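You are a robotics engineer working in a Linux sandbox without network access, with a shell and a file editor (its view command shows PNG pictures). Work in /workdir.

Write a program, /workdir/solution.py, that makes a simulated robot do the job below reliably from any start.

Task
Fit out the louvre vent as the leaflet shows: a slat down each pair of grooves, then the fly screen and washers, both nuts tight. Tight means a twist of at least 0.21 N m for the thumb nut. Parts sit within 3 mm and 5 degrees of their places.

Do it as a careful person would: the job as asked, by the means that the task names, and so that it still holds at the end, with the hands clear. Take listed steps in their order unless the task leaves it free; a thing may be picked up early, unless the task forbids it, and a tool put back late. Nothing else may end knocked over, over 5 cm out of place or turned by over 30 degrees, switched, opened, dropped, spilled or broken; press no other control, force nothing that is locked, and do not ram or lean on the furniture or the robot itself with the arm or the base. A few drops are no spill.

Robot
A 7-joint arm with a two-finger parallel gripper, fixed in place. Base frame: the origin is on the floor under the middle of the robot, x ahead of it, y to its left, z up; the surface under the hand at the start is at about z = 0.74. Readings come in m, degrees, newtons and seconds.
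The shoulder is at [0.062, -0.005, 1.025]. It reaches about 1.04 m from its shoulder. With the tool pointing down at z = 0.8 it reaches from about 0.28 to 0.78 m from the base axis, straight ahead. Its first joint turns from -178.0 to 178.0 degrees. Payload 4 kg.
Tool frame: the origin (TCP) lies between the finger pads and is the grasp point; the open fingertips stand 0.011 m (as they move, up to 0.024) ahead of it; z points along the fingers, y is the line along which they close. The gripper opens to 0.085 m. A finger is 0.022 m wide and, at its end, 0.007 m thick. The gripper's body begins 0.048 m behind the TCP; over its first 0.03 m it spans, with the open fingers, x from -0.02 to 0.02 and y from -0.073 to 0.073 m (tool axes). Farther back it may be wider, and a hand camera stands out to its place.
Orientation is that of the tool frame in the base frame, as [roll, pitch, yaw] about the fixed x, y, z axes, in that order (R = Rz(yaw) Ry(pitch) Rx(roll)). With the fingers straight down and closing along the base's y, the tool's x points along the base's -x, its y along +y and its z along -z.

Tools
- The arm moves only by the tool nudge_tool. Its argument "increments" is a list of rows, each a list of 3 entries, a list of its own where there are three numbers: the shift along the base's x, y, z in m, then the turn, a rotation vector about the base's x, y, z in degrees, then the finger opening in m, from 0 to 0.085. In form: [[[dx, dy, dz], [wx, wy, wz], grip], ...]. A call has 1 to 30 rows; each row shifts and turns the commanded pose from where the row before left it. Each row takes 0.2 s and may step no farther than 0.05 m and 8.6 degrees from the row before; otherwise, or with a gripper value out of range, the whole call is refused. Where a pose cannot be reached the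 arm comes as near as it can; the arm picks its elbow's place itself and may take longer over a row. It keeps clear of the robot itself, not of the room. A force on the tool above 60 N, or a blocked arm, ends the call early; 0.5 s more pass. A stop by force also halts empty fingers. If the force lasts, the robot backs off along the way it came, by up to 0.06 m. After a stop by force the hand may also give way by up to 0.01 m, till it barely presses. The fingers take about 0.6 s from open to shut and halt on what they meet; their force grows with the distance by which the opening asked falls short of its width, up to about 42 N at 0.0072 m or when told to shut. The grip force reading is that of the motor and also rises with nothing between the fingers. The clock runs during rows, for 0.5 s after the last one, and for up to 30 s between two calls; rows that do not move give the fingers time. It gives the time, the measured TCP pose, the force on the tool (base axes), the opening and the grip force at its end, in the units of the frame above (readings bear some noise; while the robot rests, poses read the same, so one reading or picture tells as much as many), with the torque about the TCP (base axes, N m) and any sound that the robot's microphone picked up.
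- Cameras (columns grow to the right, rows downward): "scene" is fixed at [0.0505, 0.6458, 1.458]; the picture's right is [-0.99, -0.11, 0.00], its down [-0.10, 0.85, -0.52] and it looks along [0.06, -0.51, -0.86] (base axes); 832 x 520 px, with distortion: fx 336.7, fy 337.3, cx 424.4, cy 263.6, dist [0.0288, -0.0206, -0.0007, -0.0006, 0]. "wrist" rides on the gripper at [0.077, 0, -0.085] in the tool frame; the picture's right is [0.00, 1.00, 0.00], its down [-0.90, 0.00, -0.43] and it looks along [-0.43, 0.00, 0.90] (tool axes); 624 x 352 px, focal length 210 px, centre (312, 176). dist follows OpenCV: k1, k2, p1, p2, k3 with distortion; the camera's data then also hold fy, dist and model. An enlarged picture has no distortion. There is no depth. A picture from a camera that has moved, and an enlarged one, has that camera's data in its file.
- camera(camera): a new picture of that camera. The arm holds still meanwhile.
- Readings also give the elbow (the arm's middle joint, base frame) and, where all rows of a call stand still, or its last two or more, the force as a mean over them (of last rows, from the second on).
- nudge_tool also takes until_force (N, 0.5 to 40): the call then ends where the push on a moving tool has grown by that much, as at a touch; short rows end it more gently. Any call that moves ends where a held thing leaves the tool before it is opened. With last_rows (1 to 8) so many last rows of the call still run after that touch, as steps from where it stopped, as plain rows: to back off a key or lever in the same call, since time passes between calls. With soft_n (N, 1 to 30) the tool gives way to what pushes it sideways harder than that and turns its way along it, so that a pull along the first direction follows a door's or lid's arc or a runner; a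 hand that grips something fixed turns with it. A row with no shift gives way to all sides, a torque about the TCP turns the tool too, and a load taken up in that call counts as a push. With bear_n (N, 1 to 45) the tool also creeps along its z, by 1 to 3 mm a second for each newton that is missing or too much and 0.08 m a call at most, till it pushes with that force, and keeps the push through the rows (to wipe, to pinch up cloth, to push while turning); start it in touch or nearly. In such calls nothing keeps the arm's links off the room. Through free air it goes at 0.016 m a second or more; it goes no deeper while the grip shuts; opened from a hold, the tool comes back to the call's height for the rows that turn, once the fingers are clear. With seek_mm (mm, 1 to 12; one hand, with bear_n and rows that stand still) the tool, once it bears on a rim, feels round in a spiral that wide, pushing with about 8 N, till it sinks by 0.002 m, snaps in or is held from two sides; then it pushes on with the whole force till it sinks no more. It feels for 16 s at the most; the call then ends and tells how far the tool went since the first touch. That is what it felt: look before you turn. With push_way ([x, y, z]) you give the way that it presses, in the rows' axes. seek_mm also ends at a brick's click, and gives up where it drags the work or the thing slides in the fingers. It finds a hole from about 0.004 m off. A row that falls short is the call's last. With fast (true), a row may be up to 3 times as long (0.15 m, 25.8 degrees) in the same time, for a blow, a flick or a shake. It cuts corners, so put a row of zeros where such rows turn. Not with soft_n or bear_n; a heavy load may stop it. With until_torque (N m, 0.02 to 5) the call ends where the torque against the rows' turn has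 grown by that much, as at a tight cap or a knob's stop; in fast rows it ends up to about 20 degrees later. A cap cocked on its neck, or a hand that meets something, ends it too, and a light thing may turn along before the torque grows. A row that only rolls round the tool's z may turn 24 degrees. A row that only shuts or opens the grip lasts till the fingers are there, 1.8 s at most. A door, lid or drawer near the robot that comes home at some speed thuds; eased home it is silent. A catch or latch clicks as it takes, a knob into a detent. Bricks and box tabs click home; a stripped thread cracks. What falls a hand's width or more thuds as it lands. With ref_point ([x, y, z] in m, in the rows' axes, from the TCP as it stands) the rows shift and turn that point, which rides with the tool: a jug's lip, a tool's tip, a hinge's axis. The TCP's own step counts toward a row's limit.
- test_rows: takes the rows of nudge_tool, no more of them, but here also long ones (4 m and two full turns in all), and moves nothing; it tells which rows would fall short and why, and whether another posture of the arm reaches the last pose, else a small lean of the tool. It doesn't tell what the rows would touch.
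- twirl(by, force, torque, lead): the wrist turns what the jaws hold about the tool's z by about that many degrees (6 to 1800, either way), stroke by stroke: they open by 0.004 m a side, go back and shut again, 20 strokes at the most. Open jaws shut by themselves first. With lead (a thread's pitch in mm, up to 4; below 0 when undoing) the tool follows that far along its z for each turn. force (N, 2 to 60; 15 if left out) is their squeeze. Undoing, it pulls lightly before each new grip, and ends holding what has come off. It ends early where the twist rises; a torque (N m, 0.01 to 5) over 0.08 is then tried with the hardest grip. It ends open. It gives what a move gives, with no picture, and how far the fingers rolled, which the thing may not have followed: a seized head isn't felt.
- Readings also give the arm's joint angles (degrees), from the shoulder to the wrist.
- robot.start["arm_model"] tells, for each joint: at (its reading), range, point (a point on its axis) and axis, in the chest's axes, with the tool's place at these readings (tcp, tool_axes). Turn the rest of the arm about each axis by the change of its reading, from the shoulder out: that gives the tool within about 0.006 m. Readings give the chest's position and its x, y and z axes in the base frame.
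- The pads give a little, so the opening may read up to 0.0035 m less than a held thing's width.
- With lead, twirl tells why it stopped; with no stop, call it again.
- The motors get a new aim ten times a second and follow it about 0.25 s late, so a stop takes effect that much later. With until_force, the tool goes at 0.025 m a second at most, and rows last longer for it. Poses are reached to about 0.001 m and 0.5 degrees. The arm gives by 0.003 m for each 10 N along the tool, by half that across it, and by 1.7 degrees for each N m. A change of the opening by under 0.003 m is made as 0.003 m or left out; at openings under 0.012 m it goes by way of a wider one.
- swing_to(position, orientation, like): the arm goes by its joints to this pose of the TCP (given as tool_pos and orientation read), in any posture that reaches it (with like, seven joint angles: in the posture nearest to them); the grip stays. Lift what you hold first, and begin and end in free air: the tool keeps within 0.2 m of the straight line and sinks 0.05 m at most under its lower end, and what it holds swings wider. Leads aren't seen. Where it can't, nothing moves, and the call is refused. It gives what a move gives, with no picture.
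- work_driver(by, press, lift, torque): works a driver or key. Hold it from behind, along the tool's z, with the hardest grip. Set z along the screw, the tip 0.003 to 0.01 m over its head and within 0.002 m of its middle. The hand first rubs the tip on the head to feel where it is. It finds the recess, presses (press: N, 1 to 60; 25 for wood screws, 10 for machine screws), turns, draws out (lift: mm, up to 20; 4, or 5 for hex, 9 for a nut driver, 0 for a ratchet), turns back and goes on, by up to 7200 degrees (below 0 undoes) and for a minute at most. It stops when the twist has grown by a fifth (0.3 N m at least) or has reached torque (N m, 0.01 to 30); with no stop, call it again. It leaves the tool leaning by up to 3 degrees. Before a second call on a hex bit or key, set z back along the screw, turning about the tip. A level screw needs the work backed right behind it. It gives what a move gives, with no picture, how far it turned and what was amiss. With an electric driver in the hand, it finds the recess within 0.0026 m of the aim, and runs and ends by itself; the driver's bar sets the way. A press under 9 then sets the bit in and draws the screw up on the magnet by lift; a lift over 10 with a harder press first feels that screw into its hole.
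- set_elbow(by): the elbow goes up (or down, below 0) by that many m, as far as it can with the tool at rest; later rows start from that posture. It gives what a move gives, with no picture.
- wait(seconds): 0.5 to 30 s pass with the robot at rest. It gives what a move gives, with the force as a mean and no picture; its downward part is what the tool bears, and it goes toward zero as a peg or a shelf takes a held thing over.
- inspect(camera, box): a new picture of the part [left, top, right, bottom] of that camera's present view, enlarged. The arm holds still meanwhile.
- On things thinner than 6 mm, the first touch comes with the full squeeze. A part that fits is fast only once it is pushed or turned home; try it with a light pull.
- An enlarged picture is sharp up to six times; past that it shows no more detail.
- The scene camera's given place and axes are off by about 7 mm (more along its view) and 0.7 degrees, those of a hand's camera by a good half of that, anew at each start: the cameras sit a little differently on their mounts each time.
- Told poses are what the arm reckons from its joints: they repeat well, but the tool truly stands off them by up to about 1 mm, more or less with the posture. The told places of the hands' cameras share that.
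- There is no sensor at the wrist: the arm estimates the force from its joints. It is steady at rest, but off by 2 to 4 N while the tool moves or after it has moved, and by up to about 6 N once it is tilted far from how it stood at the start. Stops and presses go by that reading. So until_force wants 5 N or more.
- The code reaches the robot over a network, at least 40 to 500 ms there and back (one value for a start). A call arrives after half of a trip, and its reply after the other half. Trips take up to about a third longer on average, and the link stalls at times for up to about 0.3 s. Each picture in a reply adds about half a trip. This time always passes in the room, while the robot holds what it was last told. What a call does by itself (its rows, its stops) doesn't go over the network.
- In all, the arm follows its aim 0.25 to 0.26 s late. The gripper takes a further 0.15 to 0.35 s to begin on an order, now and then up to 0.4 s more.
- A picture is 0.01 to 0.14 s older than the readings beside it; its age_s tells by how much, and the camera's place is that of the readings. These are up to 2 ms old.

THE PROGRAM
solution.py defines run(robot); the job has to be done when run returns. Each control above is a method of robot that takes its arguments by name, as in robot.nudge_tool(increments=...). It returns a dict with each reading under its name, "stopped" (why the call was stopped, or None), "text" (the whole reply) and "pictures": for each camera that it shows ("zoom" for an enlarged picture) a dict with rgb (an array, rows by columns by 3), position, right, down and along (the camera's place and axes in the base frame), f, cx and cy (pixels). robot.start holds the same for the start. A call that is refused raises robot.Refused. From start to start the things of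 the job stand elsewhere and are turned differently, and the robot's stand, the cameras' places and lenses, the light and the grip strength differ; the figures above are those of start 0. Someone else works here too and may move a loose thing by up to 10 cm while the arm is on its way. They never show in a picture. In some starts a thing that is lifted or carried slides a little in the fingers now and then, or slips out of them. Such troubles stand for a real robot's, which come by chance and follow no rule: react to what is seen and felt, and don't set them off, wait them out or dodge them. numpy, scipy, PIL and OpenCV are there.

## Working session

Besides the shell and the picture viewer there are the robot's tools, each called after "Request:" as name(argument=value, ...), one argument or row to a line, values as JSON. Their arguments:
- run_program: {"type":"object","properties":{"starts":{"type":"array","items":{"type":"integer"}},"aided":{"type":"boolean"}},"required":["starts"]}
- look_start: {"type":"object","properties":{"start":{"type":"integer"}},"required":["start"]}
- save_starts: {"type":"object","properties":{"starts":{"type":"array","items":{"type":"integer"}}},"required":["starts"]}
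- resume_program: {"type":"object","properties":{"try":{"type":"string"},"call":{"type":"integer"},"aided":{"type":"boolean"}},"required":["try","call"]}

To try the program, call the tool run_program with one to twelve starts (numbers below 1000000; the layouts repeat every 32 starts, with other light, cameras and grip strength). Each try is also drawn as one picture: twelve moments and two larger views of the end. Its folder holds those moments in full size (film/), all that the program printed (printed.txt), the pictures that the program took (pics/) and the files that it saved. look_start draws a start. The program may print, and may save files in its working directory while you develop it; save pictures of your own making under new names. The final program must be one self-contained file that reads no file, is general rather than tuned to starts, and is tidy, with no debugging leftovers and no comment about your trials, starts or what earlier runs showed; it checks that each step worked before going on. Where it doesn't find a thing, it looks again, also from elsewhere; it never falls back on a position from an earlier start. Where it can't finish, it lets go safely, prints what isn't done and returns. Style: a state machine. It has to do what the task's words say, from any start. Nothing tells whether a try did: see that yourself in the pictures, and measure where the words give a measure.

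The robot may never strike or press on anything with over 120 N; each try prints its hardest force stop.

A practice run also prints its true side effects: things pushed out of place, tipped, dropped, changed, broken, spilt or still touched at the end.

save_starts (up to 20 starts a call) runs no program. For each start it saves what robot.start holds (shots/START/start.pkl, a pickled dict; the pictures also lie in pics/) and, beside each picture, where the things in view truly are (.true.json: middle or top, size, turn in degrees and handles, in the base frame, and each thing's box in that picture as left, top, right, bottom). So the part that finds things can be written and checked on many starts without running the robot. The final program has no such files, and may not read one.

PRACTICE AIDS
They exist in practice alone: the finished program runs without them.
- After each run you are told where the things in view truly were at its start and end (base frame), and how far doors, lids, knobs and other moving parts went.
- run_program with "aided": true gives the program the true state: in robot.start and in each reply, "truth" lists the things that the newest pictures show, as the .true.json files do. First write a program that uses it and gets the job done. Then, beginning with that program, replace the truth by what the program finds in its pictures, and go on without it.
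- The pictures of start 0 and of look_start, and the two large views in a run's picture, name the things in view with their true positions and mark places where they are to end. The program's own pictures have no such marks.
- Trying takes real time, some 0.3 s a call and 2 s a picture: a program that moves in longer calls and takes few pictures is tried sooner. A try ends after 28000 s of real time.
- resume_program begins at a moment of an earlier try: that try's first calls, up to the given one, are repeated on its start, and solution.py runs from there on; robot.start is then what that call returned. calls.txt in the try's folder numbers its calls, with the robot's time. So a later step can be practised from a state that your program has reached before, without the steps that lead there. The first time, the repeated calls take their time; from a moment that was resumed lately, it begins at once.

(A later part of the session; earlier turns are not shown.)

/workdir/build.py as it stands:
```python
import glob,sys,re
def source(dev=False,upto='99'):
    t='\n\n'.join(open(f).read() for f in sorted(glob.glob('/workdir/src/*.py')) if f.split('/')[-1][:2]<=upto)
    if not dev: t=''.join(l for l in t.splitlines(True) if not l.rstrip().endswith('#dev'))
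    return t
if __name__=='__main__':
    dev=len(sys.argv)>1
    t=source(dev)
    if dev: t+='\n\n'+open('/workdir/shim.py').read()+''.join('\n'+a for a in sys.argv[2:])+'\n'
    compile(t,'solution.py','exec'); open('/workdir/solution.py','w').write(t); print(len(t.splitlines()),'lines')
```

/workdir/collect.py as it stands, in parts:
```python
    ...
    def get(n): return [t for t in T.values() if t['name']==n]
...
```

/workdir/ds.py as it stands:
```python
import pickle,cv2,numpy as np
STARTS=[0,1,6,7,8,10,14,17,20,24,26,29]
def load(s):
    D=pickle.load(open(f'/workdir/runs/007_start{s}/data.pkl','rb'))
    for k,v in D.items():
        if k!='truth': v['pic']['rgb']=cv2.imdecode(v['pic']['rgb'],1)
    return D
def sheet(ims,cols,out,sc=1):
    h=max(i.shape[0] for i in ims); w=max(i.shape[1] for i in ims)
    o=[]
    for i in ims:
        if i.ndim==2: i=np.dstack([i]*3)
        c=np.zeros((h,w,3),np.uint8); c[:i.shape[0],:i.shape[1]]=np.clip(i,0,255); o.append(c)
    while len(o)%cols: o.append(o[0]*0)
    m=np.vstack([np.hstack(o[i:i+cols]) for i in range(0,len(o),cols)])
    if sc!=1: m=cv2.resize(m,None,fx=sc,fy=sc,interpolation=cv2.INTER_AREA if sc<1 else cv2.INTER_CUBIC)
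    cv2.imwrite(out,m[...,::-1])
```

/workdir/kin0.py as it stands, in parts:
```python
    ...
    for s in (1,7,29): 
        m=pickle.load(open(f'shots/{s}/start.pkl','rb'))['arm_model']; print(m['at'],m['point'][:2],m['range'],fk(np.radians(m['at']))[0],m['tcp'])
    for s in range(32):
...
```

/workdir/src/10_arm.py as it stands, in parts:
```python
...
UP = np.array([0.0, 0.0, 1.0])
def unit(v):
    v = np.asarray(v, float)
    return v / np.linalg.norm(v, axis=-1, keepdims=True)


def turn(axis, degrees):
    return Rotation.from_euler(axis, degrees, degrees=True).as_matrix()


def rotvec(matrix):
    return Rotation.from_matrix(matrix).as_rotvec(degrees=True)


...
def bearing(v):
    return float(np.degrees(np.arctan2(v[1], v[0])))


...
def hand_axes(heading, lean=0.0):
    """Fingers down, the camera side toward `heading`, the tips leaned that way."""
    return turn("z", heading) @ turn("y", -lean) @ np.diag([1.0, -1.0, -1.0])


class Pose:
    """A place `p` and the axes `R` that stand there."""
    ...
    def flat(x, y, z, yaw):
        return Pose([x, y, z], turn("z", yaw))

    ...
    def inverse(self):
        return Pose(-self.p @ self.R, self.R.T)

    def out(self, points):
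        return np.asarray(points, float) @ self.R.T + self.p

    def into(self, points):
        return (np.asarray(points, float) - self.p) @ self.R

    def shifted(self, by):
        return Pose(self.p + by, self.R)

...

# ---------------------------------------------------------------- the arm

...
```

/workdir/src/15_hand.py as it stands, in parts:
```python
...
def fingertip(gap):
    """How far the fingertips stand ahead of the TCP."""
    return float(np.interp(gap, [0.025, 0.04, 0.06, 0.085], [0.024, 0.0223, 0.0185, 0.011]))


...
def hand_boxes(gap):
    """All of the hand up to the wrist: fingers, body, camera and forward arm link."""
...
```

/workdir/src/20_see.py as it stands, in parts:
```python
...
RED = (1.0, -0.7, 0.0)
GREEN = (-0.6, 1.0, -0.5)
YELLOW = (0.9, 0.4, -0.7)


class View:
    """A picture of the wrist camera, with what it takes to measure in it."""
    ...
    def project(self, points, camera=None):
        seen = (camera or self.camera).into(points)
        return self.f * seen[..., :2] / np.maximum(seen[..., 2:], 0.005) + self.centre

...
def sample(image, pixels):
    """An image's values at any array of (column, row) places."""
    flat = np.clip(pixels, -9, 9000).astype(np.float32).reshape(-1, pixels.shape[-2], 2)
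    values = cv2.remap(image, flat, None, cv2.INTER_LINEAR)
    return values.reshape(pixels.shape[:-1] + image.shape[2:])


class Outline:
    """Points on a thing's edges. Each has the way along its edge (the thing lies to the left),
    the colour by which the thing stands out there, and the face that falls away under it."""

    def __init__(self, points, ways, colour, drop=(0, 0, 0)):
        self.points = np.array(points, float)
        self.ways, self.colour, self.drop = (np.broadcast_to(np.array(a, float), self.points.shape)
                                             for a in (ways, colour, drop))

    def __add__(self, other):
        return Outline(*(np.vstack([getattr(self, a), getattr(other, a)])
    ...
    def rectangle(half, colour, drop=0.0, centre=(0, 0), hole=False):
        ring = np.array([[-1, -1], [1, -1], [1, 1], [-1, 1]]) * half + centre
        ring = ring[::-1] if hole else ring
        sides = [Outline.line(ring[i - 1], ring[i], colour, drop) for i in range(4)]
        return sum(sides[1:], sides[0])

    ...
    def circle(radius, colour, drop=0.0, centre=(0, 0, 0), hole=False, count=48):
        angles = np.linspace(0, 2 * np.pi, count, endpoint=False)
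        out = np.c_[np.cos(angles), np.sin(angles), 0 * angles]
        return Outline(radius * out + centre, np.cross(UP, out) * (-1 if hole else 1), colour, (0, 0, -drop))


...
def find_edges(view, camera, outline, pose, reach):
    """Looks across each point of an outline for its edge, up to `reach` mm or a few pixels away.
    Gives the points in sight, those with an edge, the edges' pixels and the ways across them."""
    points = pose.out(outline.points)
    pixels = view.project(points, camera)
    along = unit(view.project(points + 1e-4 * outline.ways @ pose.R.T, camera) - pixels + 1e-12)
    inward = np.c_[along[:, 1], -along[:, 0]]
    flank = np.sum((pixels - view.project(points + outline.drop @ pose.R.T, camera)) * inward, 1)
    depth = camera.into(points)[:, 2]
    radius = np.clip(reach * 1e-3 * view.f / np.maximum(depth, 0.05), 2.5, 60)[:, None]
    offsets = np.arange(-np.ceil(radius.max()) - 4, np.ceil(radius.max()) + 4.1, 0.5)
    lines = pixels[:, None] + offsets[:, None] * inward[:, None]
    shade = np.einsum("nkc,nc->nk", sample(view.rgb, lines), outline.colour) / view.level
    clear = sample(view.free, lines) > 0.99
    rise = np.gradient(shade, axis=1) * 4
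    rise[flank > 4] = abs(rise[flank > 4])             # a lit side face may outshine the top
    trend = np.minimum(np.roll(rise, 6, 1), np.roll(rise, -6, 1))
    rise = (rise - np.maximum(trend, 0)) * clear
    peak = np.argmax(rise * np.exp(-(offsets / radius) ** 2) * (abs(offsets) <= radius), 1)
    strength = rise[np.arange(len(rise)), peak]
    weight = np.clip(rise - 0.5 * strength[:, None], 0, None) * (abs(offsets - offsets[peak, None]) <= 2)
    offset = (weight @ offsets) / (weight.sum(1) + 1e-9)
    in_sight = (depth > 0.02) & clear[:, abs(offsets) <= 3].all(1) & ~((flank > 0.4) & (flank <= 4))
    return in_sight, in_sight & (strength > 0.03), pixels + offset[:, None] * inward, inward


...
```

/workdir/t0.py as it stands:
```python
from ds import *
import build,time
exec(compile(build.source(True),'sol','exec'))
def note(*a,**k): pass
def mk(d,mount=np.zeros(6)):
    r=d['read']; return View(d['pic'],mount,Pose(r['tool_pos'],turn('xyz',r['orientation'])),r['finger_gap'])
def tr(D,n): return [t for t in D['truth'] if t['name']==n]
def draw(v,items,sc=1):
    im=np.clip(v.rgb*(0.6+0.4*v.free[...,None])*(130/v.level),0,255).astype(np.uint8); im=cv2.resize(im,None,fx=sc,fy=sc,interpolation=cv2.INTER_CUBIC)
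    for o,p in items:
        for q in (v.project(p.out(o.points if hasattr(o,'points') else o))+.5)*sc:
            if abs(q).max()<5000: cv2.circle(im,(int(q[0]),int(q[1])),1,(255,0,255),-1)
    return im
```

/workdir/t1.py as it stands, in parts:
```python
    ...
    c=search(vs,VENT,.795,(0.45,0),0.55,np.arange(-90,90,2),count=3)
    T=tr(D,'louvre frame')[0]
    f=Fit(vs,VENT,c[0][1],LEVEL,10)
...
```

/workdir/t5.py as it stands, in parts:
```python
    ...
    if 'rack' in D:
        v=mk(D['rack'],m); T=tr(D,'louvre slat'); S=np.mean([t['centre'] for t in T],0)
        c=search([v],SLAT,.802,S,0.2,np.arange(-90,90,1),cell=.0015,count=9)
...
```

View /workdir/v1.png

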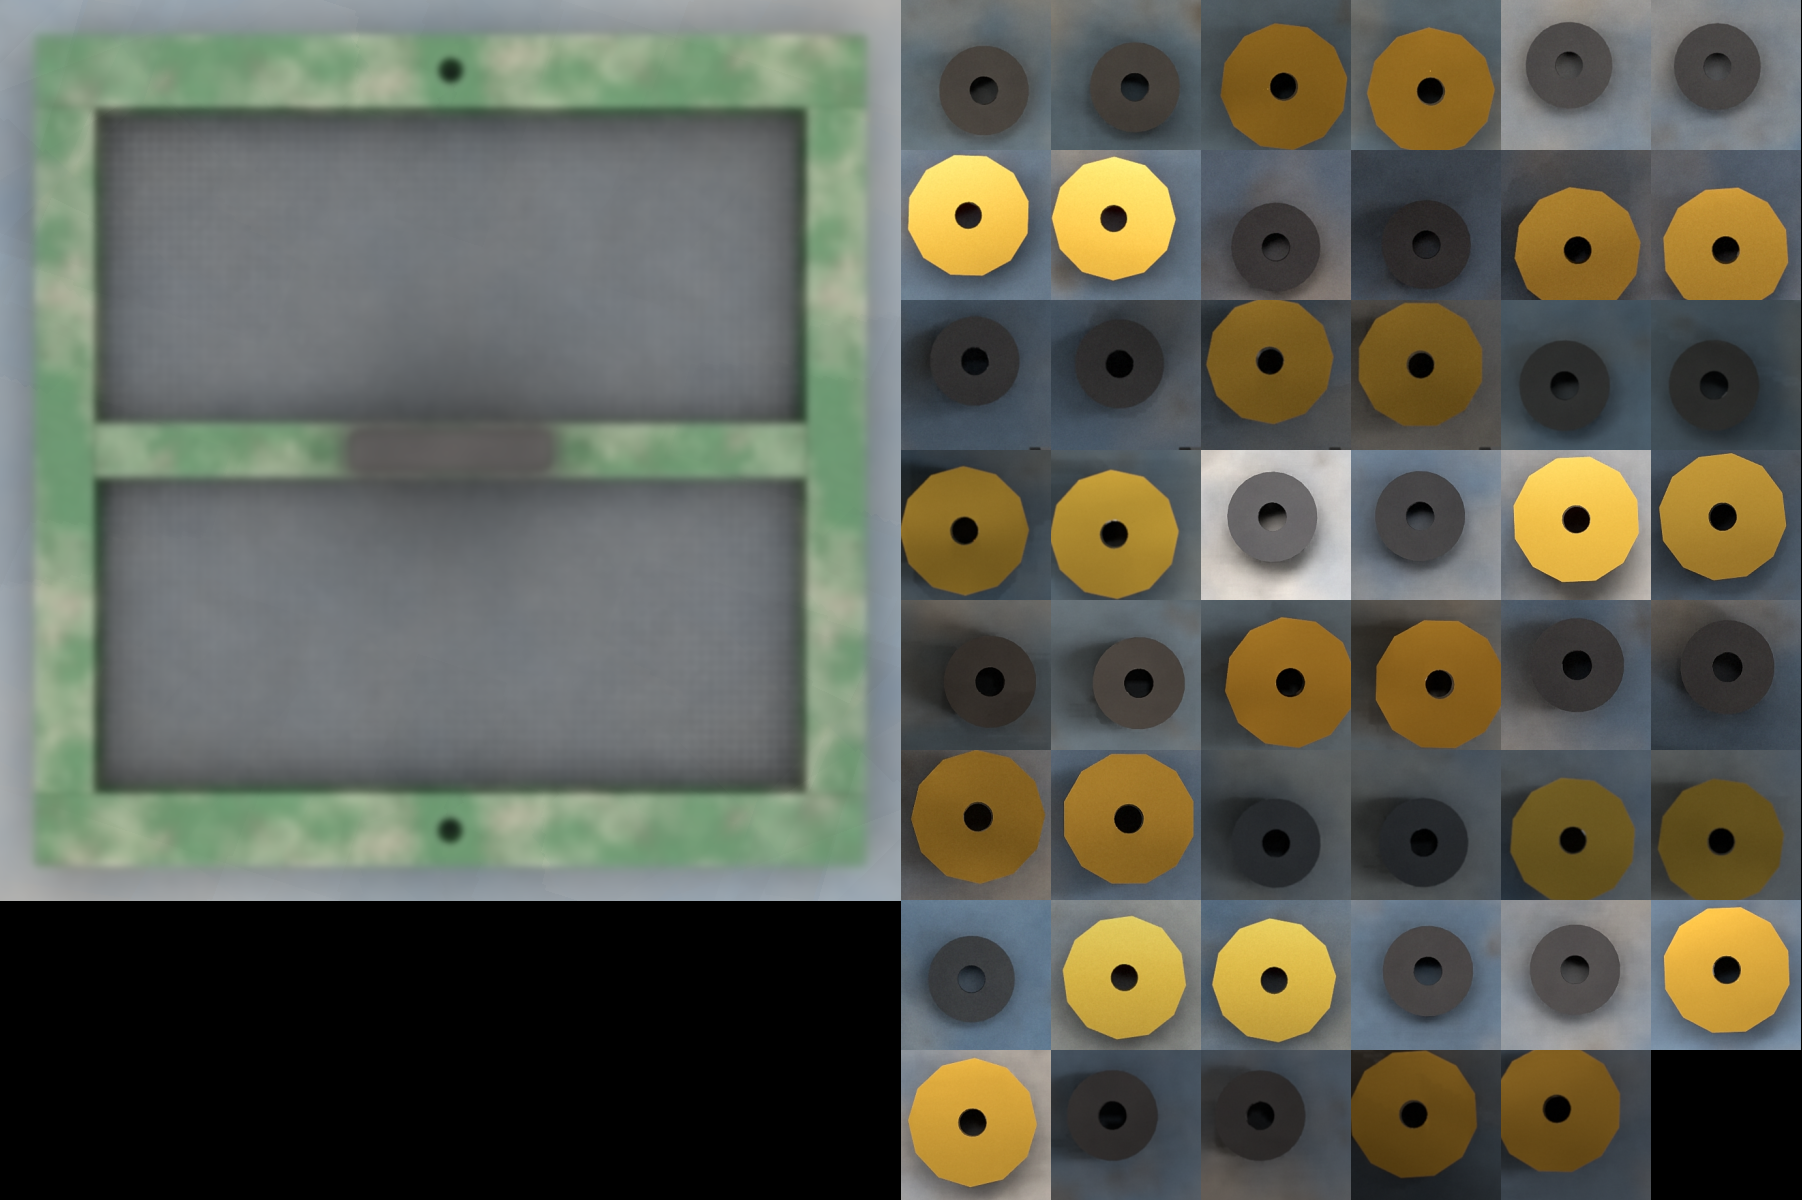

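```bash
cd /workdir; python - <<'E'
p='src/10_arm.py'; t=open(p).read()
a=t.index('# ---------------------------------------------------------------- the arm')
t=t[:a]+'''# ---------------------------------------------------------------- the arm's reach

class Kinematics:
    """The arm as shoulder, elbow and wrist, sized from the robot's own model."""

    SWIVELS = np.arange(-45.0, 46.0, 5.0)      # of the elbow, from straight up

    def __init__(self, start):
        model = start["arm_model"]
        points = np.array(model["point"]) + start["chest position"]
        self.shoulder = np.array([points[0, 0], points[0, 1], points[1, 2]])
        self.upper = np.linalg.norm(points[3] - points[1])
        self.fore = np.linalg.norm(points[5] - points[3])
        self.hand = np.linalg.norm(np.array(model["tcp"]) + start["chest position"] - points[5])
        self.limit = np.array(model["range"])[:, 1]

    def azimuth(self, p):
        return bearing(np.asarray(p) - self.shoulder)

    def postures(self, pose):
        """For each swivel: the joint angles that reach a pose, and their slack, the degrees
        left to a joint's limit, to a straightened joint or to an elbow that swings behind."""
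        reach = pose.p - self.hand * pose.R[:, 2] - self.shoulder
        span = np.linalg.norm(reach)
        bend = (span ** 2 - self.upper ** 2 - self.fore ** 2) / (2 * self.upper * self.fore)
        if abs(bend) >= 1:
            return np.zeros((len(self.SWIVELS), 7)), np.full(len(self.SWIVELS), -90.0)
        line = reach / span
        foot = (span ** 2 + self.upper ** 2 - self.fore ** 2) / (2 * span)
        rise, swivels = unit(UP - line * line[2]), np.radians(self.SWIVELS)
        ring = np.outer(np.cos(swivels), rise) + np.outer(np.sin(swivels), np.cross(rise, line))
        elbow = foot * line + np.sqrt(self.upper ** 2 - foot ** 2) * ring
        upper, fore = unit(elbow), unit(reach - elbow)
        hinge = unit(np.cross(upper, fore))

        def ball(M):
            return np.c_[np.arctan2(M[:, 1, 2], M[:, 0, 2]), np.arccos(np.clip(M[:, 2, 2], -1, 1)),
                         np.arctan2(M[:, 2, 1], -M[:, 2, 0])]

        shoulder = ball(np.stack([np.cross(hinge, upper), hinge, upper], 2)) * [1, 1, -1]
        wrist = ball(np.stack([np.cross(hinge, fore), hinge, fore], 1) @ pose.R @ np.diag([-1.0, -1.0, 1.0]))
        q = np.degrees(np.c_[shoulder, np.full(len(elbow), np.arccos(bend)), wrist * [-1, 1, -1]])
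        room = (self.limit - np.abs(q)) * [1, 1, 1, 2, 1, 1, 1]
        return q, np.c_[room, q[:, 3] - 10, q[:, 5], 300 * elbow[:, 0] + 10].min(1)

    def posture(self, *poses):
        """The posture at the first pose that leads best through all of them, and its slack."""
        every = [self.postures(pose) for pose in poses]
        slack = np.min([np.where(np.abs(q - every[0][0]).max(1) > 150, -90.0, s) for q, s in every], 0)
        best = np.argmax(np.minimum(slack, 25) - 0.15 * abs(self.SWIVELS))
        return every[0][0][best], slack[best]

    def tool(self, q):
        R = turn("ZYZ", [q[0], q[1], -q[2]])
        p = self.shoulder + self.upper * R[:, 2]
        R = R @ turn("y", q[3])
        p = p + self.fore * R[:, 2]
        R = R @ turn("ZYZ", [-q[4], q[5], -q[6]])
        return Pose(p + self.hand * R[:, 2], R @ np.diag([-1.0, -1.0, 1.0]))
'''
open(p,'w').write(t)

p='src/20_see.py'; t=open(p).read()
t=t.replace('''GREEN = (-0.6, 1.0, -0.5)''','''GREEN = (-0.5, 1.0, -0.3)''').replace('''YELLOW = (0.9, 0.4, -0.7)
''','''YELLOW = (0.9, 0.4, -0.7)
ANY = (0.0, 0.0, 0.0)
''')
a=t.index('    lines = pixels[:, None]'); b=t.index('    trend =')
t=t[:a]+'''    lines = pixels[:, None] + offsets[:, None] * inward[:, None]
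    clear = sample(view.free, lines) > 0.99
    rgb = sum(sample(view.rgb, lines + side * along[:, None]) for side in (-1.2, 0, 1.2))
    change = np.gradient(rgb, axis=1) * (4 / 3 / view.level)
    rise = np.einsum("nkc,nc->nk", change, outline.colour)
    either = (flank > 4) | ~outline.colour.any(1)       # a lit side face may outshine the top
    rise[either] = 0.6 * np.linalg.norm(change[either], axis=2)
'''+t[b:]
t=t.replace('''    in_sight = (depth > 0.02) & clear[:, abs(offsets) <= 3].all(1) & ~((flank > 0.4) & (flank <= 4))
''','''    distinct = np.where(outline.drop[:, 2] > 0, flank < -4, (flank < 0.4) | (flank > 4))
    in_sight = distinct & (depth > 0.02) & clear[:, abs(offsets) <= 3].all(1)
''')
t=t.replace('''and the face that falls away under it."""''','''and the side face that drops (or rises) from it."""''')
open(p,'w').write(t)
E
cat > src/30_bench.py <<'E'
# ---------------------------------------------------------------- what stands on the bench

def grid(low, high, step=0.006):
    """Points that fill a box."""
    axes = [np.linspace(a, b, 1 + int(np.ceil((b - a) / step))) for a, b in zip(low, high)]
    return np.stack(np.meshgrid(*axes), -1).reshape(-1, 3)


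def vent_body():
    (u, v), (inner_u, inner_v) = VENT_OUTER, VENT_INNER
    top = grid((-u, -v, 0), (u, v, 0))
    rim = Outline.rectangle(VENT_OUTER, ANY).points
    return np.vstack([top[(abs(top[:, 0]) > inner_u) | (abs(top[:, 1]) > inner_v)],
                      Outline.rectangle(VENT_INNER, ANY).points, rim - 0.02 * UP, rim - 0.04 * UP]
                     + [grid((-0.003, v - 0.003, 0), (0.003, v + 0.003, STUD_HEIGHT)) for v in STUD_V])


VENT_BODY = vent_body()
SLAT_BOX = np.array([[-SLAT_HALF, -SLAT_THICK / 2, -SLAT_WIDE], [SLAT_HALF, SLAT_THICK / 2, 0]])
SCREEN_BOX = np.array([[-SCREEN_HALF, -SCREEN_HALF, -SCREEN_THICK], [SCREEN_HALF, SCREEN_HALF, 0]])
HANDLE_BOX = np.array([[-HANDLE_HALF[0], -HANDLE_HALF[1], 0], [*HANDLE_HALF, HANDLE_HEIGHT]])
SCREEN_BODY = np.vstack([grid(SCREEN_BOX[0] * [1, 1, 0], SCREEN_BOX[1], 0.012), grid(*HANDLE_BOX)])
LEAFLET_BODY = grid((0, -LEAFLET_HALF, 0), (0, LEAFLET_HALF, LEAFLET_LENGTH), 0.012) @ turn("y", LEAFLET_LEAN).T


class Bench:
    """The things found so far, as points that the hand keeps clear of."""

    def __init__(self, shoulder):
        self.table = TABLE_Z
        ring = Outline.circle(0.05, ANY, count=16).points + shoulder
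        self.bodies = {"robot": np.vstack([ring + z * UP for z in np.arange(-0.28, 0.06, 0.02)])}

    def put(self, name, pose, body):
        self.bodies[name] = pose.out(body)

    def remove(self, name):
        self.bodies.pop(name, None)

    def points(self, *ignored):
        return np.vstack([body for name, body in self.bodies.items() if name not in ignored])

    def clearance(self, pose, boxes, points, table=True):
        """How far boxes that ride with a pose stay from the points and, if asked, the table."""
        local = pose.into(points).astype(np.float32)
        local = local[((local > boxes.min((0, 1)) - 0.05) & (local < boxes.max((0, 1)) + 0.05)).all(1)]
        middle, half = boxes.mean(1), (boxes[:, 1] - boxes[:, 0]) / 2
        outside = np.maximum(abs(local[:, None] - middle.astype(np.float32)) - half.astype(np.float32), 0)
        nearest = np.sqrt(np.min(np.einsum("nbk,nbk->nb", outside, outside), initial=0.05 ** 2))
        lowest = np.min(pose.out(middle)[:, 2] - half @ abs(pose.R[2]))
        return min(nearest, lowest - self.table) if table else nearest
E
cat > src/40_move.py <<'E'
# ---------------------------------------------------------------- moving and looking

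class Setback(Exception):
    """A step did not go as planned."""


class Arm:
    """The robot's controls, and its latest readings."""

    def __init__(self, robot):
        self.robot = robot
        self.kin = Kinematics(robot.start)
        self.bench = Bench(self.kin.shoulder)
        self.mount = np.zeros(6)
        self.load = None                       # the held thing: its pose in the tool's axes, and its box
        self.read(robot.start)
        self.grip = min(self.gap, 0.085)

    def read(self, reply):
        self.pose = Pose(reply["tool_pos"], turn("xyz", reply["orientation"]))
        self.joints = np.array(reply["joint angles"])
        self.gap = reply["finger_gap"]
        self.force = np.array(reply["contact_force"])
        self.stopped = reply["stopped"]
        return not self.stopped

    # -- short straight moves; each tells whether it ran to its end

    def step(self, shift, spin=(0, 0, 0), stride=0.012, **options):
        count = int(max(1, np.ceil(np.linalg.norm(shift) / stride), np.ceil(np.linalg.norm(spin) / 5)))
        row = [(np.array(shift) / count).tolist(), (np.array(spin) / count).tolist(), float(self.grip)]
        return all(self.read(self.robot.nudge_tool(increments=[row] * min(30, count - done), **options))
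                   for done in range(0, count, 30))

    def move(self, goal, share=1.0, **options):
        return self.step(share * (goal.p - self.pose.p), share * rotvec(goal.R @ self.pose.R.T), **options)

    def settle(self, goal, within=0.0003, point=(0, 0, 0)):
        """Works off what friction leaves of a move, until a point of the tool is where it should be."""
        for _ in range(6):
            if (np.linalg.norm(goal.out(point) - self.pose.out(point)) < within
                    and np.linalg.norm(rotvec(goal.R @ self.pose.R.T)) < within * 800):
                break
            if not self.move(goal, 0.6):
                return False
        return True

    def jaws(self, opening):
        self.grip = opening
        self.step((0, 0, 0))
        if abs(self.gap - opening) > 0.0015:
            self.read(self.robot.wait(seconds=0.5))

    # -- long moves

    def clearance(self, pose, points):
        """Room round the hand and its load at a pose."""
        room = self.bench.clearance(pose, hand_boxes(self.gap), points)
        if self.load:
            room = min(room, self.bench.clearance(pose * self.load[0], self.load[1][None], points))
        return room

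    def route(self, goal):
        """Postures that lead to a goal posture: as directly, and as low, as leaves room."""
        points, start = self.bench.points(), self.joints
        ends = [self.clearance(self.kin.tool(q), points) for q in (start, goal)]

        def is_clear(way):
            for a, b in zip(way, way[1:]):
                for q in np.linspace(a, b, 2 + int(np.abs(b - a).max() / 3)):
                    needed = min(0.025, *(room - 0.003 + 0.0005 * np.abs(q - end).max()
                                          for room, end in zip(ends, (start, goal))))
                    if self.clearance(self.kin.tool(q), points) < max(needed, 0.001) and (q != start).any():
                        return False
            return True

        for lift, fold in [(0, 0), (5, 0), (10, 0), (16, 0), (16, 15), (24, 0), (24, 25), (34, 0), (34, 30)]:
            for lead in (0.5, 0.2, 0.0) if lift else (0.5,):
                over = [start + share * (goal - start) + [0, -lift, 0, fold, 0, 0, 0]
                        for share in sorted({lead, 1 - lead})]
                over = [np.minimum(q, self.kin.limit - 5) for q in over if lift]
                if is_clear([start, *over, goal]):
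                    return [start, *over, goal]
        raise Setback("no clear way to the next place")

    def travel(self, goal, *beyond):
        """Goes through free air to a pose, in a posture that also suits the poses beyond it."""
        posture, slack = self.kin.posture(goal, *beyond)
        if slack < 2:
            raise Setback("a place is out of reach")
        way = self.route(posture)
        stops = [q for a, b in zip(way, way[1:])
                 for q in np.linspace(a, b, 2 + int(np.abs(b - a).max() / 50))[1:]]
        note("travel", len(way) - 2, len(stops), "slack", slack, "q", posture)  #dev
        for q in stops:
            self.swing(goal if q is stops[-1] else self.kin.tool(q), q)

    def swing(self, goal, posture):
        angles = Rotation.from_matrix(goal.R).as_euler("xyz", degrees=True)
        try:
            arrived = self.read(self.robot.swing_to(position=goal.p.tolist(), orientation=angles.tolist(),
                                                    like=posture.tolist()))
        except self.robot.Refused:
            note("swing refused", self.joints, posture)  #dev
            between = np.linspace(self.joints, posture, 4)[1:-1]
            arrived = all(self.move(pose, stride=0.025) for pose in [*map(self.kin.tool, between), goal])
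        if not arrived:
            raise Setback(f"a move was cut short: {self.stopped}")

    # -- pictures

    def view(self, picture):
        view = View(picture, self.mount, self.pose, self.gap)
        note("view", view=view)  #dev
        return view

    def look(self):
        return self.view(self.robot.camera(camera="wrist")["pictures"]["wrist"])

    def zoom(self, wide, point, times=6.0):
        """An enlarged picture round a point, from where the wide one was taken."""
        half = wide.size / times / 2
        middle = np.clip(wide.project(point), half, wide.size - half)
        box = np.round([*(middle - half), *(middle + half)]).astype(int).tolist()
        return self.view(self.robot.inspect(camera="wrist", box=box)["pictures"]["zoom"])


def camera_over(point, heading, height, lean=CAMERA_LEAN):
    """The tool's pose with the camera at a height over a point."""
    axes = hand_axes(heading, lean)
    return Pose(point + height * UP - axes @ CAMERA_PLACE, axes)
E
cat > src/50_plan.py <<'E'
# ---------------------------------------------------------------- choosing grips

SLAT_OPENING = 0.022
SLAT_BITE = 0.016                              # how far the pads reach over a slat's edge
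SLAT_SEATED = 0.0575                           # its lower edge down the groove, when home


def in_groove(vent, groove, side, depth, along=0.0):
    """A slat with its x toward `side` of v and its lower edge `depth` down a pair of grooves."""
    mouth = Pose([GROOVE_U[groove], 0, 0], turn("y", -GROOVE_TILT) @ turn("z", 90 * side))
    return vent * mouth * Pose([along, 0, SLAT_WIDE - depth])


def slat_grip(lean, offset):
    """The tool's pose in a slat's axes. Leaning along the slat takes the wrist off the robot's body."""
    axes = hand_axes(0, lean)
    return Pose([-offset, 0, fingertip(0) * -axes[2, 2] + 0.011 * abs(axes[2, 0]) - SLAT_BITE], axes)


class SlatPlan:
    """Which slat goes into a groove, how it is held, and how deep the hand can take it."""

    def __init__(self, arm, vent, groove, slats):
        kin, bench, points = arm.kin, arm.bench, arm.bench.points()
        best = -np.inf
        for lean, offset in itertools.product(range(20, 61, 5), (0.0, 0.02, 0.04, 0.06)):
            if offset > 0.002 * (lean - 20):   # the slat's far end has to stay in the picture
                continue
            grip, puts, takes = slat_grip(lean, offset), [], []
            for side in (1, -1):
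                q, slack = kin.posture(*(in_groove(vent, groove, side, d) * grip for d in (-0.025, 0.03)))
                depths = (d for d in np.arange(0.036, 0.019, -0.002) if bench.clearance(
                    in_groove(vent, groove, side, d) * grip, hand_boxes(0.013), points) > 0.002)
                depth = next(depths, None) if slack > 4 else None
                if depth:
                    puts.append((min(slack, 16) + 400 * depth, q, side, depth))
            for (name, slat), flip in itertools.product(slats.items() if puts else (), (0, 180)):
                slat = slat * Pose.flat(0, 0, 0, flip)
                q, slack = kin.posture(slat * grip, (slat * grip).shifted(0.07 * UP))
                if slack > 6 and bench.clearance(slat * grip, hand_boxes(SLAT_OPENING), bench.points(name)) > 0.004:
                    takes.append((min(slack, 16), q, name, slat))
            for put, take in itertools.product(puts, takes):
                merit = put[0] + take[0] - 0.02 * np.abs(put[1] - take[1]).sum() - 60 * offset - 0.1 * lean
                if merit > best:
                    best = merit
                    self.grip, self.groove = grip, groove
                    self.side, self.depth = put[2:]
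                    self.name, self.slat = take[2:]
                    self.dev = (lean, offset, put[0] - 400 * put[3], take[0], np.abs(put[1] - take[1]).max())  #dev
        if best == -np.inf:
            raise Setback("no slat can be brought to its grooves")
E
cat > layouts.py <<'E'
import json,glob,re,pickle,numpy as np
def layout(s):
    T={}
    for f in glob.glob(f'/workdir/shots/{s}/**/*.true.json',recursive=True):
        d=json.load(open(f)); d=d if isinstance(d,list) else d.get('things',d)
        for t in d: T[(t['name'],tuple(np.round(t['centre'],3)))]=t
    for f in glob.glob(f'/workdir/runs/007_start{s}/data.pkl'):
        for t in pickle.load(open(f,'rb'))['truth']:
            if not any(k[0]==t['name'] and np.linalg.norm(np.array(k[1])-t['centre'])<.01 for k in T): T[(t['name'],tuple(np.round(t['centre'],3)))]=t
    return list(T.values())
E
cat > t7.py <<'E'
from t0 import *
from layouts import layout
class R:
    def __init__(s,st): s.start=st
for s in range(32):
    L=layout(s); g=lambda n:[t for t in L if t['name']==n]
    if not g('louvre frame') or len(g('louvre slat'))<6: print(s,'incomplete',len(g('louvre slat'))); continue
    arm=Arm(R(pickle.load(open(f'shots/{s}/start.pkl','rb')))); b=arm.bench; t0=time.time()
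    F=g('louvre frame')[0]; vent=Pose.flat(*F['centre'][:2],.795,F['yaw']+90); b.put('vent',vent,VENT_BODY)
    if g('leaflet'): T=g('leaflet')[0]; lf=Pose.flat(*T['centre'][:2],.74,T['yaw']+90)*Pose([-.094,0,0])
    else: lf=vent*Pose([.2,0,-.055])
    b.put('leaflet',lf,LEAFLET_BODY)
    slats={f's{i}':Pose.flat(*t['centre'][:2],.802,t['yaw']) for i,t in enumerate(sorted(g('louvre slat'),key=lambda t:t['centre'][0]))}
    for n,p in slats.items(): b.put(n,p,grid(*SLAT_BOX))
    o=[]
    for gr in range(6):
        try:
            P=SlatPlan(arm,vent,gr,slats); slats.pop(P.name); b.remove(P.name)
            arm.gap=.006; arm.load=(P.grip.inverse(),SLAT_BOX); arm.joints=arm.kin.posture((P.slat*P.grip).shifted(.07*UP))[0]
            w=arm.route(arm.kin.posture(in_groove(vent,gr,P.side,-.025)*P.grip)[0])
            o.append('%s%+d b%d s%d d%d k%d/%d t%d v%d'%(P.name,P.side,P.dev[0],P.dev[1]*1e3,round(P.depth*1e3),*P.dev[2:],len(w)-2))
        except Setback as e: o.append(str(e)[:12])
    print(s,vent.p[:2],*o,round(time.time()-t0),sep='|')
E
python t7.py
```

```text
0|[0.45 0.15]|s0-1 b30 s0 d26 k16/16 t141 v2|s1-1 b20 s0 d36 k16/16 t104 v2|s2-1 b20 s0 d36 k16/16 t95 v2|s3-1 b20 s0 d36 k16/16 t95 v2|s4-1 b20 s0 d36 k16/16 t97 v1|s5-1 b20 s0 d36 k16/16 t102 v1|3
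1|[0.5  0.05]|s0-1 b40 s0 d26 k16/16 t140 v2|s1-1 b35 s0 d36 k16/16 t131 v2|s2-1 b30 s0 d36 k16/16 t123 v2|s3-1 b25 s0 d36 k16/16 t117 v2|s4-1 b20 s0 d36 k16/16 t113 v1|s5-1 b20 s0 d36 k16/16 t109 v2|3
2|[0.5  0.15]|s0-1 b20 s0 d26 k16/16 t94 v2|s1-1 b20 s0 d36 k16/16 t94 v2|s2-1 b20 s0 d36 k16/16 t93 v2|s3-1 b20 s0 d36 k16/16 t97 v2|s4-1 b20 s0 d36 k16/16 t103 v2|s5-1 b20 s0 d36 k16/16 t101 v2|3
3|[0.45 0.15]|s0-1 b30 s0 d26 k16/16 t129 v2|s1-1 b20 s0 d36 k16/16 t88 v2|s2-1 b20 s0 d36 k16/16 t89 v2|s3-1 b20 s0 d36 k16/16 t90 v2|s4-1 b20 s0 d36 k16/16 t92 v1|s5-1 b20 s0 d36 k16/16 t98 v1|3
4|[0.5  0.05]|s1-1 b40 s0 d26 k16/16 t140 v2|s0-1 b35 s0 d36 k16/16 t149 v2|s2-1 b30 s0 d36 k16/16 t128 v2|s3-1 b25 s0 d36 k16/16 t119 v2|s4-1 b20 s0 d36 k16/16 t114 v2|s5-1 b20 s0 d36 k16/16 t110 v1|3
5|[0.55 0.15]|s0-1 b20 s0 d26 k16/16 t94 v2|s1-1 b20 s0 d36 k16/16 t96 v2|s2-1 b20 s0 d36 k16/16 t100 v2|s3-1 b20 s0 d36 k16/16 t103 v2|s4-1 b20 s0 d36 k16/16 t102 v2|s5-1 b20 s0 d36 k16/16 t213 v2|3
6|[0.4 0. ]|no clear way|no clear way|no clear way|no clear way|s0+1 b45 s0 d36 k16/16 t117 v2|no clear way|4
7|[0.45 0.  ]|s3-1 b50 s20 d26 k15/16 t110 v2|s2-1 b45 s40 d34 k16/16 t113 v2|s1-1 b40 s40 d36 k16/16 t121 v2|s0-1 b40 s0 d36 k15/16 t134 v2|s4-1 b35 s0 d36 k16/16 t125 v2|s5-1 b25 s0 d36 k16/16 t124 v2|4
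8|[0.45 0.2 ]|s0-1 b20 s0 d26 k16/16 t85 v2|s1-1 b20 s0 d36 k16/16 t83 v2|s2-1 b20 s0 d36 k16/16 t83 v2|s3-1 b20 s0 d36 k16/16 t86 v2|s4-1 b20 s0 d36 k16/16 t91 v1|s5-1 b20 s0 d36 k16/16 t96 v2|3
9|[0.55 0.1 ]|s0-1 b30 s0 d26 k16/16 t112 v2|s1-1 b20 s0 d36 k16/16 t105 v2|s2-1 b20 s0 d36 k16/16 t105 v1|s3-1 b20 s0 d36 k16/16 t106 v1|s4-1 b20 s0 d36 k16/16 t104 v2|s5-1 b40 s0 d36 k16/16 t241 v2|3
10|[ 0.353 -0.283]|s1-1 b50 s20 d26 k16/16 t108 v2|s0-1 b40 s40 d36 k16/16 t112 v2|s2-1 b40 s20 d36 k16/16 t115 v2|s3-1 b40 s0 d36 k16/16 t120 v2|s4-1 b30 s0 d36 k16/16 t120 v1|s5-1 b20 s0 d36 k16/16 t122 v2|4
11|[0.45 0.15]|s0-1 b30 s0 d26 k16/16 t133 v2|s1-1 b20 s0 d36 k16/16 t95 v2|s2-1 b20 s0 d36 k16/16 t95 v2|s3-1 b20 s0 d36 k16/16 t95 v2|s4-1 b20 s0 d36 k16/16 t97 v1|s5-1 b20 s0 d36 k16/16 t102 v1|3
12|[0.45 0.2 ]|s0-1 b20 s0 d26 k16/16 t84 v2|s1-1 b20 s0 d36 k16/16 t83 v2|s2-1 b20 s0 d36 k16/16 t83 v2|s3-1 b20 s0 d36 k16/16 t87 v2|s4-1 b20 s0 d36 k16/16 t92 v1|s5-1 b20 s0 d36 k16/16 t96 v2|3
13|[0.45 0.15]|s0-1 b30 s0 d26 k16/16 t104 v2|s1-1 b20 s0 d36 k16/16 t92 v2|s2-1 b20 s0 d36 k16/16 t92 v2|s3-1 b20 s0 d36 k16/16 t92 v2|s4-1 b20 s0 d36 k16/16 t94 v1|s5-1 b20 s0 d36 k16/16 t99 v1|3
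14|[0.55 0.05]|s0-1 b35 s0 d26 k16/16 t137 v2|s1-1 b25 s0 d36 k15/16 t125 v2|s2-1 b20 s0 d36 k16/16 t119 v2|s3-1 b20 s0 d36 k16/16 t115 v2|s4-1 b20 s0 d36 k16/16 t110 v2|s5+1 b20 s0 d36 k16/16 t239 v1|3
15|[0.5 0.2]|s0-1 b20 s0 d26 k16/16 t91 v2|s1-1 b20 s0 d36 k16/16 t90 v2|s2-1 b20 s0 d36 k16/16 t90 v2|s3-1 b20 s0 d36 k16/16 t92 v2|s4-1 b20 s0 d36 k16/16 t98 v2|s5-1 b25 s0 d36 k16/16 t208 v2|3
16|[0.5 0.1]|s0-1 b30 s0 d26 k16/16 t113 v2|s1-1 b25 s0 d36 k16/16 t106 v2|s2-1 b20 s0 d36 k16/16 t103 v2|s3-1 b20 s0 d36 k16/16 t102 v2|s4-1 b20 s0 d36 k16/16 t105 v2|s5-1 b20 s0 d36 k16/16 t104 v1|3
17|[0.45 0.15]|s0-1 b30 s0 d26 k16/16 t97 v2|s1-1 b20 s0 d36 k16/16 t90 v2|s2-1 b20 s0 d36 k16/16 t91 v2|s3-1 b20 s0 d36 k16/16 t91 v2|s4-1 b20 s0 d36 k16/16 t93 v1|s5-1 b20 s0 d36 k16/16 t99 v1|3
18|[0.45 0.05]|s5-1 b45 s0 d26 k16/16 t123 v2|s4-1 b40 s0 d36 k15/16 t133 v2|s3-1 b40 s0 d36 k16/16 t146 v2|s2-1 b35 s0 d36 k16/16 t156 v2|s1-1 b25 s0 d36 k16/16 t160 v2|s0-1 b25 s0 d36 k16/16 t173 v2|4
19|[0.45 0.1 ]|s0-1 b35 s0 d26 k16/16 t161 v2|s1-1 b30 s0 d36 k16/16 t143 v2|s2-1 b30 s0 d36 k16/16 t134 v2|s3-1 b25 s0 d36 k16/16 t109 v2|s4-1 b20 s0 d36 k16/16 t102 v1|s5-1 b20 s0 d36 k16/16 t103 v2|3
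20|[0.55 0.15]|s0-1 b20 s0 d26 k16/16 t94 v2|s1-1 b20 s0 d36 k16/16 t96 v2|s2-1 b20 s0 d36 k16/16 t100 v2|s3-1 b20 s0 d36 k16/16 t103 v2|s4-1 b20 s0 d36 k16/16 t102 v2|s5-1 b20 s0 d36 k16/16 t213 v2|3
21|[0.5 0.1]|s0-1 b30 s0 d26 k16/16 t145 v2|s1-1 b25 s0 d36 k16/16 t127 v2|s2-1 b20 s0 d36 k16/16 t108 v2|s3-1 b20 s0 d36 k16/16 t106 v2|s4-1 b20 s0 d36 k16/16 t108 v2|s5-1 b20 s0 d36 k16/16 t106 v2|3
22|[0.5  0.15]|s0-1 b20 s0 d26 k16/16 t95 v2|s1-1 b20 s0 d36 k16/16 t96 v2|s2-1 b20 s0 d36 k16/16 t97 v2|s4-1 b20 s0 d36 k16/16 t94 v2|s3-1 b20 s0 d36 k16/16 t103 v2|s5-1 b20 s0 d36 k16/16 t101 v2|3
23|[0.45 0.1 ]|s1-1 b35 s0 d26 k16/16 t163 v2|s2-1 b30 s0 d36 k16/16 t146 v2|s3-1 b30 s0 d36 k16/16 t137 v2|s4-1 b25 s0 d36 k16/16 t111 v2|s5-1 b20 s0 d36 k16/16 t103 v1|s0-1 b20 s0 d36 k16/16 t144 v2|3
24|[0.45 0.15]|s0-1 b30 s0 d26 k16/16 t110 v2|s1-1 b20 s0 d36 k16/16 t94 v2|s2-1 b20 s0 d36 k16/16 t94 v2|s3-1 b20 s0 d36 k16/16 t94 v2|s4-1 b20 s0 d36 k16/16 t95 v1|s5-1 b20 s0 d36 k16/16 t101 v2|3
25|[0.45 0.2 ]|s0-1 b20 s0 d26 k16/16 t85 v2|s1-1 b20 s0 d36 k16/16 t83 v2|s2-1 b20 s0 d36 k16/16 t83 v2|s3-1 b20 s0 d36 k16/16 t86 v2|s4-1 b20 s0 d36 k16/16 t91 v1|s5-1 b20 s0 d36 k16/16 t96 v2|3
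26|[0.55 0.1 ]|s0-1 b30 s0 d26 k16/16 t105 v2|s1-1 b20 s0 d36 k16/16 t103 v1|s2-1 b20 s0 d36 k16/16 t103 v1|s3-1 b20 s0 d36 k16/16 t105 v2|s4-1 b25 s0 d36 k16/15 t107 v2|no slat can |3
27|[0.4  0.15]|s0-1 b30 s0 d26 k16/16 t144 v2|s1-1 b25 s0 d36 k16/16 t121 v2|s2-1 b25 s0 d36 k16/16 t119 v2|s3-1 b20 s0 d36 k16/16 t91 v2|s4-1 b20 s0 d36 k16/16 t92 v1|s5-1 b20 s0 d36 k16/16 t93 v2|3
28|[0.45 0.2 ]|s0-1 b20 s0 d26 k16/16 t81 v2|s1-1 b20 s0 d36 k16/16 t81 v2|s2-1 b20 s0 d36 k16/16 t83 v2|s3-1 b20 s0 d36 k16/16 t85 v2|s4-1 b20 s0 d36 k16/16 t90 v1|s5-1 b20 s0 d36 k16/16 t95 v2|3
29|[0.45 0.2 ]|s0-1 b20 s0 d26 k16/16 t127 v2|s1-1 b20 s0 d36 k16/16 t127 v2|s2-1 b20 s0 d36 k16/16 t124 v2|s3-1 b20 s0 d36 k16/16 t119 v2|s5-1 b20 s0 d36 k16/16 t111 v2|s4-1 b20 s0 d36 k16/16 t116 v1|3
30 incomplete 6
31|[0.4 0.2]|s0-1 b20 s0 d26 k16/16 t97 v2|s1-1 b20 s0 d36 k16/16 t80 v2|s2-1 b20 s0 d36 k16/16 t85 v2|s3-1 b20 s0 d36 k16/16 t86 v2|s4-1 b20 s0 d36 k16/16 t85 v2|s5-1 b20 s0 d36 k16/16 t87 v2|3
```

```bash
cd /workdir; cat > t8.py <<'E'
from t0 import *
from layouts import layout
class R:
    def __init__(s,st): s.start=st
s=6
L=layout(s); g=lambda n:[t for t in L if t['name']==n]
arm=Arm(R(pickle.load(open(f'shots/{s}/start.pkl','rb')))); b=arm.bench
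F=g('louvre frame')[0]; vent=Pose.flat(*F['centre'][:2],.795,F['yaw']+90); b.put('vent',vent,VENT_BODY)
T=g('leaflet')[0]; lf=Pose.flat(*T['centre'][:2],.74,T['yaw']+90)*Pose([-.094,0,0]); b.put('leaflet',lf,LEAFLET_BODY)
slats={f's{i}':Pose.flat(*t['centre'][:2],.802,t['yaw']) for i,t in enumerate(sorted(g('louvre slat'),key=lambda t:t['centre'][0]))}
for n,p in slats.items(): b.put(n,p,grid(*SLAT_BOX))
P=SlatPlan(arm,vent,0,slats); print(P.name,P.side,P.dev,P.depth,P.slat.p,P.slat.yaw); b.remove(P.name)
arm.gap=.006; arm.load=(P.grip.inverse(),SLAT_BOX); q0=arm.kin.posture((P.slat*P.grip).shifted(.07*UP))[0]
q1=arm.kin.posture(in_groove(vent,0,P.side,-.025)*P.grip)[0]; print(q0.round(),q1.round())
for q in np.linspace(q0,q1,12):
    p=arm.kin.tool(q); print(p.p.round(3),[ (n,round(float(arm.clearance(p,v)),3)) for n,v in b.bodies.items() if arm.clearance(p,v)<.03])
E
python t8.py
```

```text
s5 -1 (50, 0.04, np.float64(15.91388281139524), 16, np.float64(118.54717195560985)) 0.02599999999999999 [0.547 0.269 0.802] 81.0
[ -1.  41.  -0. 107. -72.  53. 138.] [ 75.  41.  -0. 137.  40.  60. 139.]
[0.541 0.229 0.88 ] []
[0.452 0.263 0.853] [('s2', 0.002), ('s3', 0.0), ('s4', 0.024)]
[0.366 0.273 0.831] [('robot', 0.008), ('vent', 0.008), ('leaflet', 0.008), ('s0', 0.0), ('s1', 0.0), ('s2', 0.003), ('s3', 0.008), ('s4', 0.008)]
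[0.288 0.261 0.816] [('robot', -0.013), ('vent', -0.013), ('leaflet', -0.013), ('s0', -0.013), ('s1', -0.013), ('s2', -0.013), ('s3', -0.013), ('s4', -0.013)]
[0.224 0.231 0.808] [('robot', -0.025), ('vent', -0.025), ('leaflet', -0.025), ('s0', -0.025), ('s1', -0.025), ('s2', -0.025), ('s3', -0.025), ('s4', -0.025)]
[0.178 0.19  0.805] [('robot', -0.027), ('vent', -0.027), ('leaflet', -0.027), ('s0', -0.027), ('s1', -0.027), ('s2', -0.027), ('s3', -0.027), ('s4', -0.027)]
[0.152 0.144 0.808] [('robot', -0.022), ('vent', -0.022), ('leaflet', -0.022), ('s0', -0.022), ('s1', -0.022), ('s2', -0.022), ('s3', -0.022), ('s4', -0.022)]
[0.146 0.099 0.815] [('robot', -0.01), ('vent', -0.01), ('leaflet', -0.01), ('s0', -0.01), ('s1', -0.01), ('s2', -0.01), ('s3', -0.01), ('s4', -0.01)]
[0.157 0.062 0.826] [('robot', 0.0), ('vent', 0.008), ('leaflet', 0.008), ('s0', 0.008), ('s1', 0.008), ('s2', 0.008), ('s3', 0.008), ('s4', 0.008)]
[0.181 0.038 0.839] [('robot', 0.029), ('vent', 0.002), ('leaflet', 0.029), ('s0', 0.029), ('s1', 0.029), ('s2', 0.029), ('s3', 0.029), ('s4', 0.029)]
[0.214 0.03  0.853] [('vent', 0.006)]
[0.248 0.04  0.866] [('vent', 0.019)]
```

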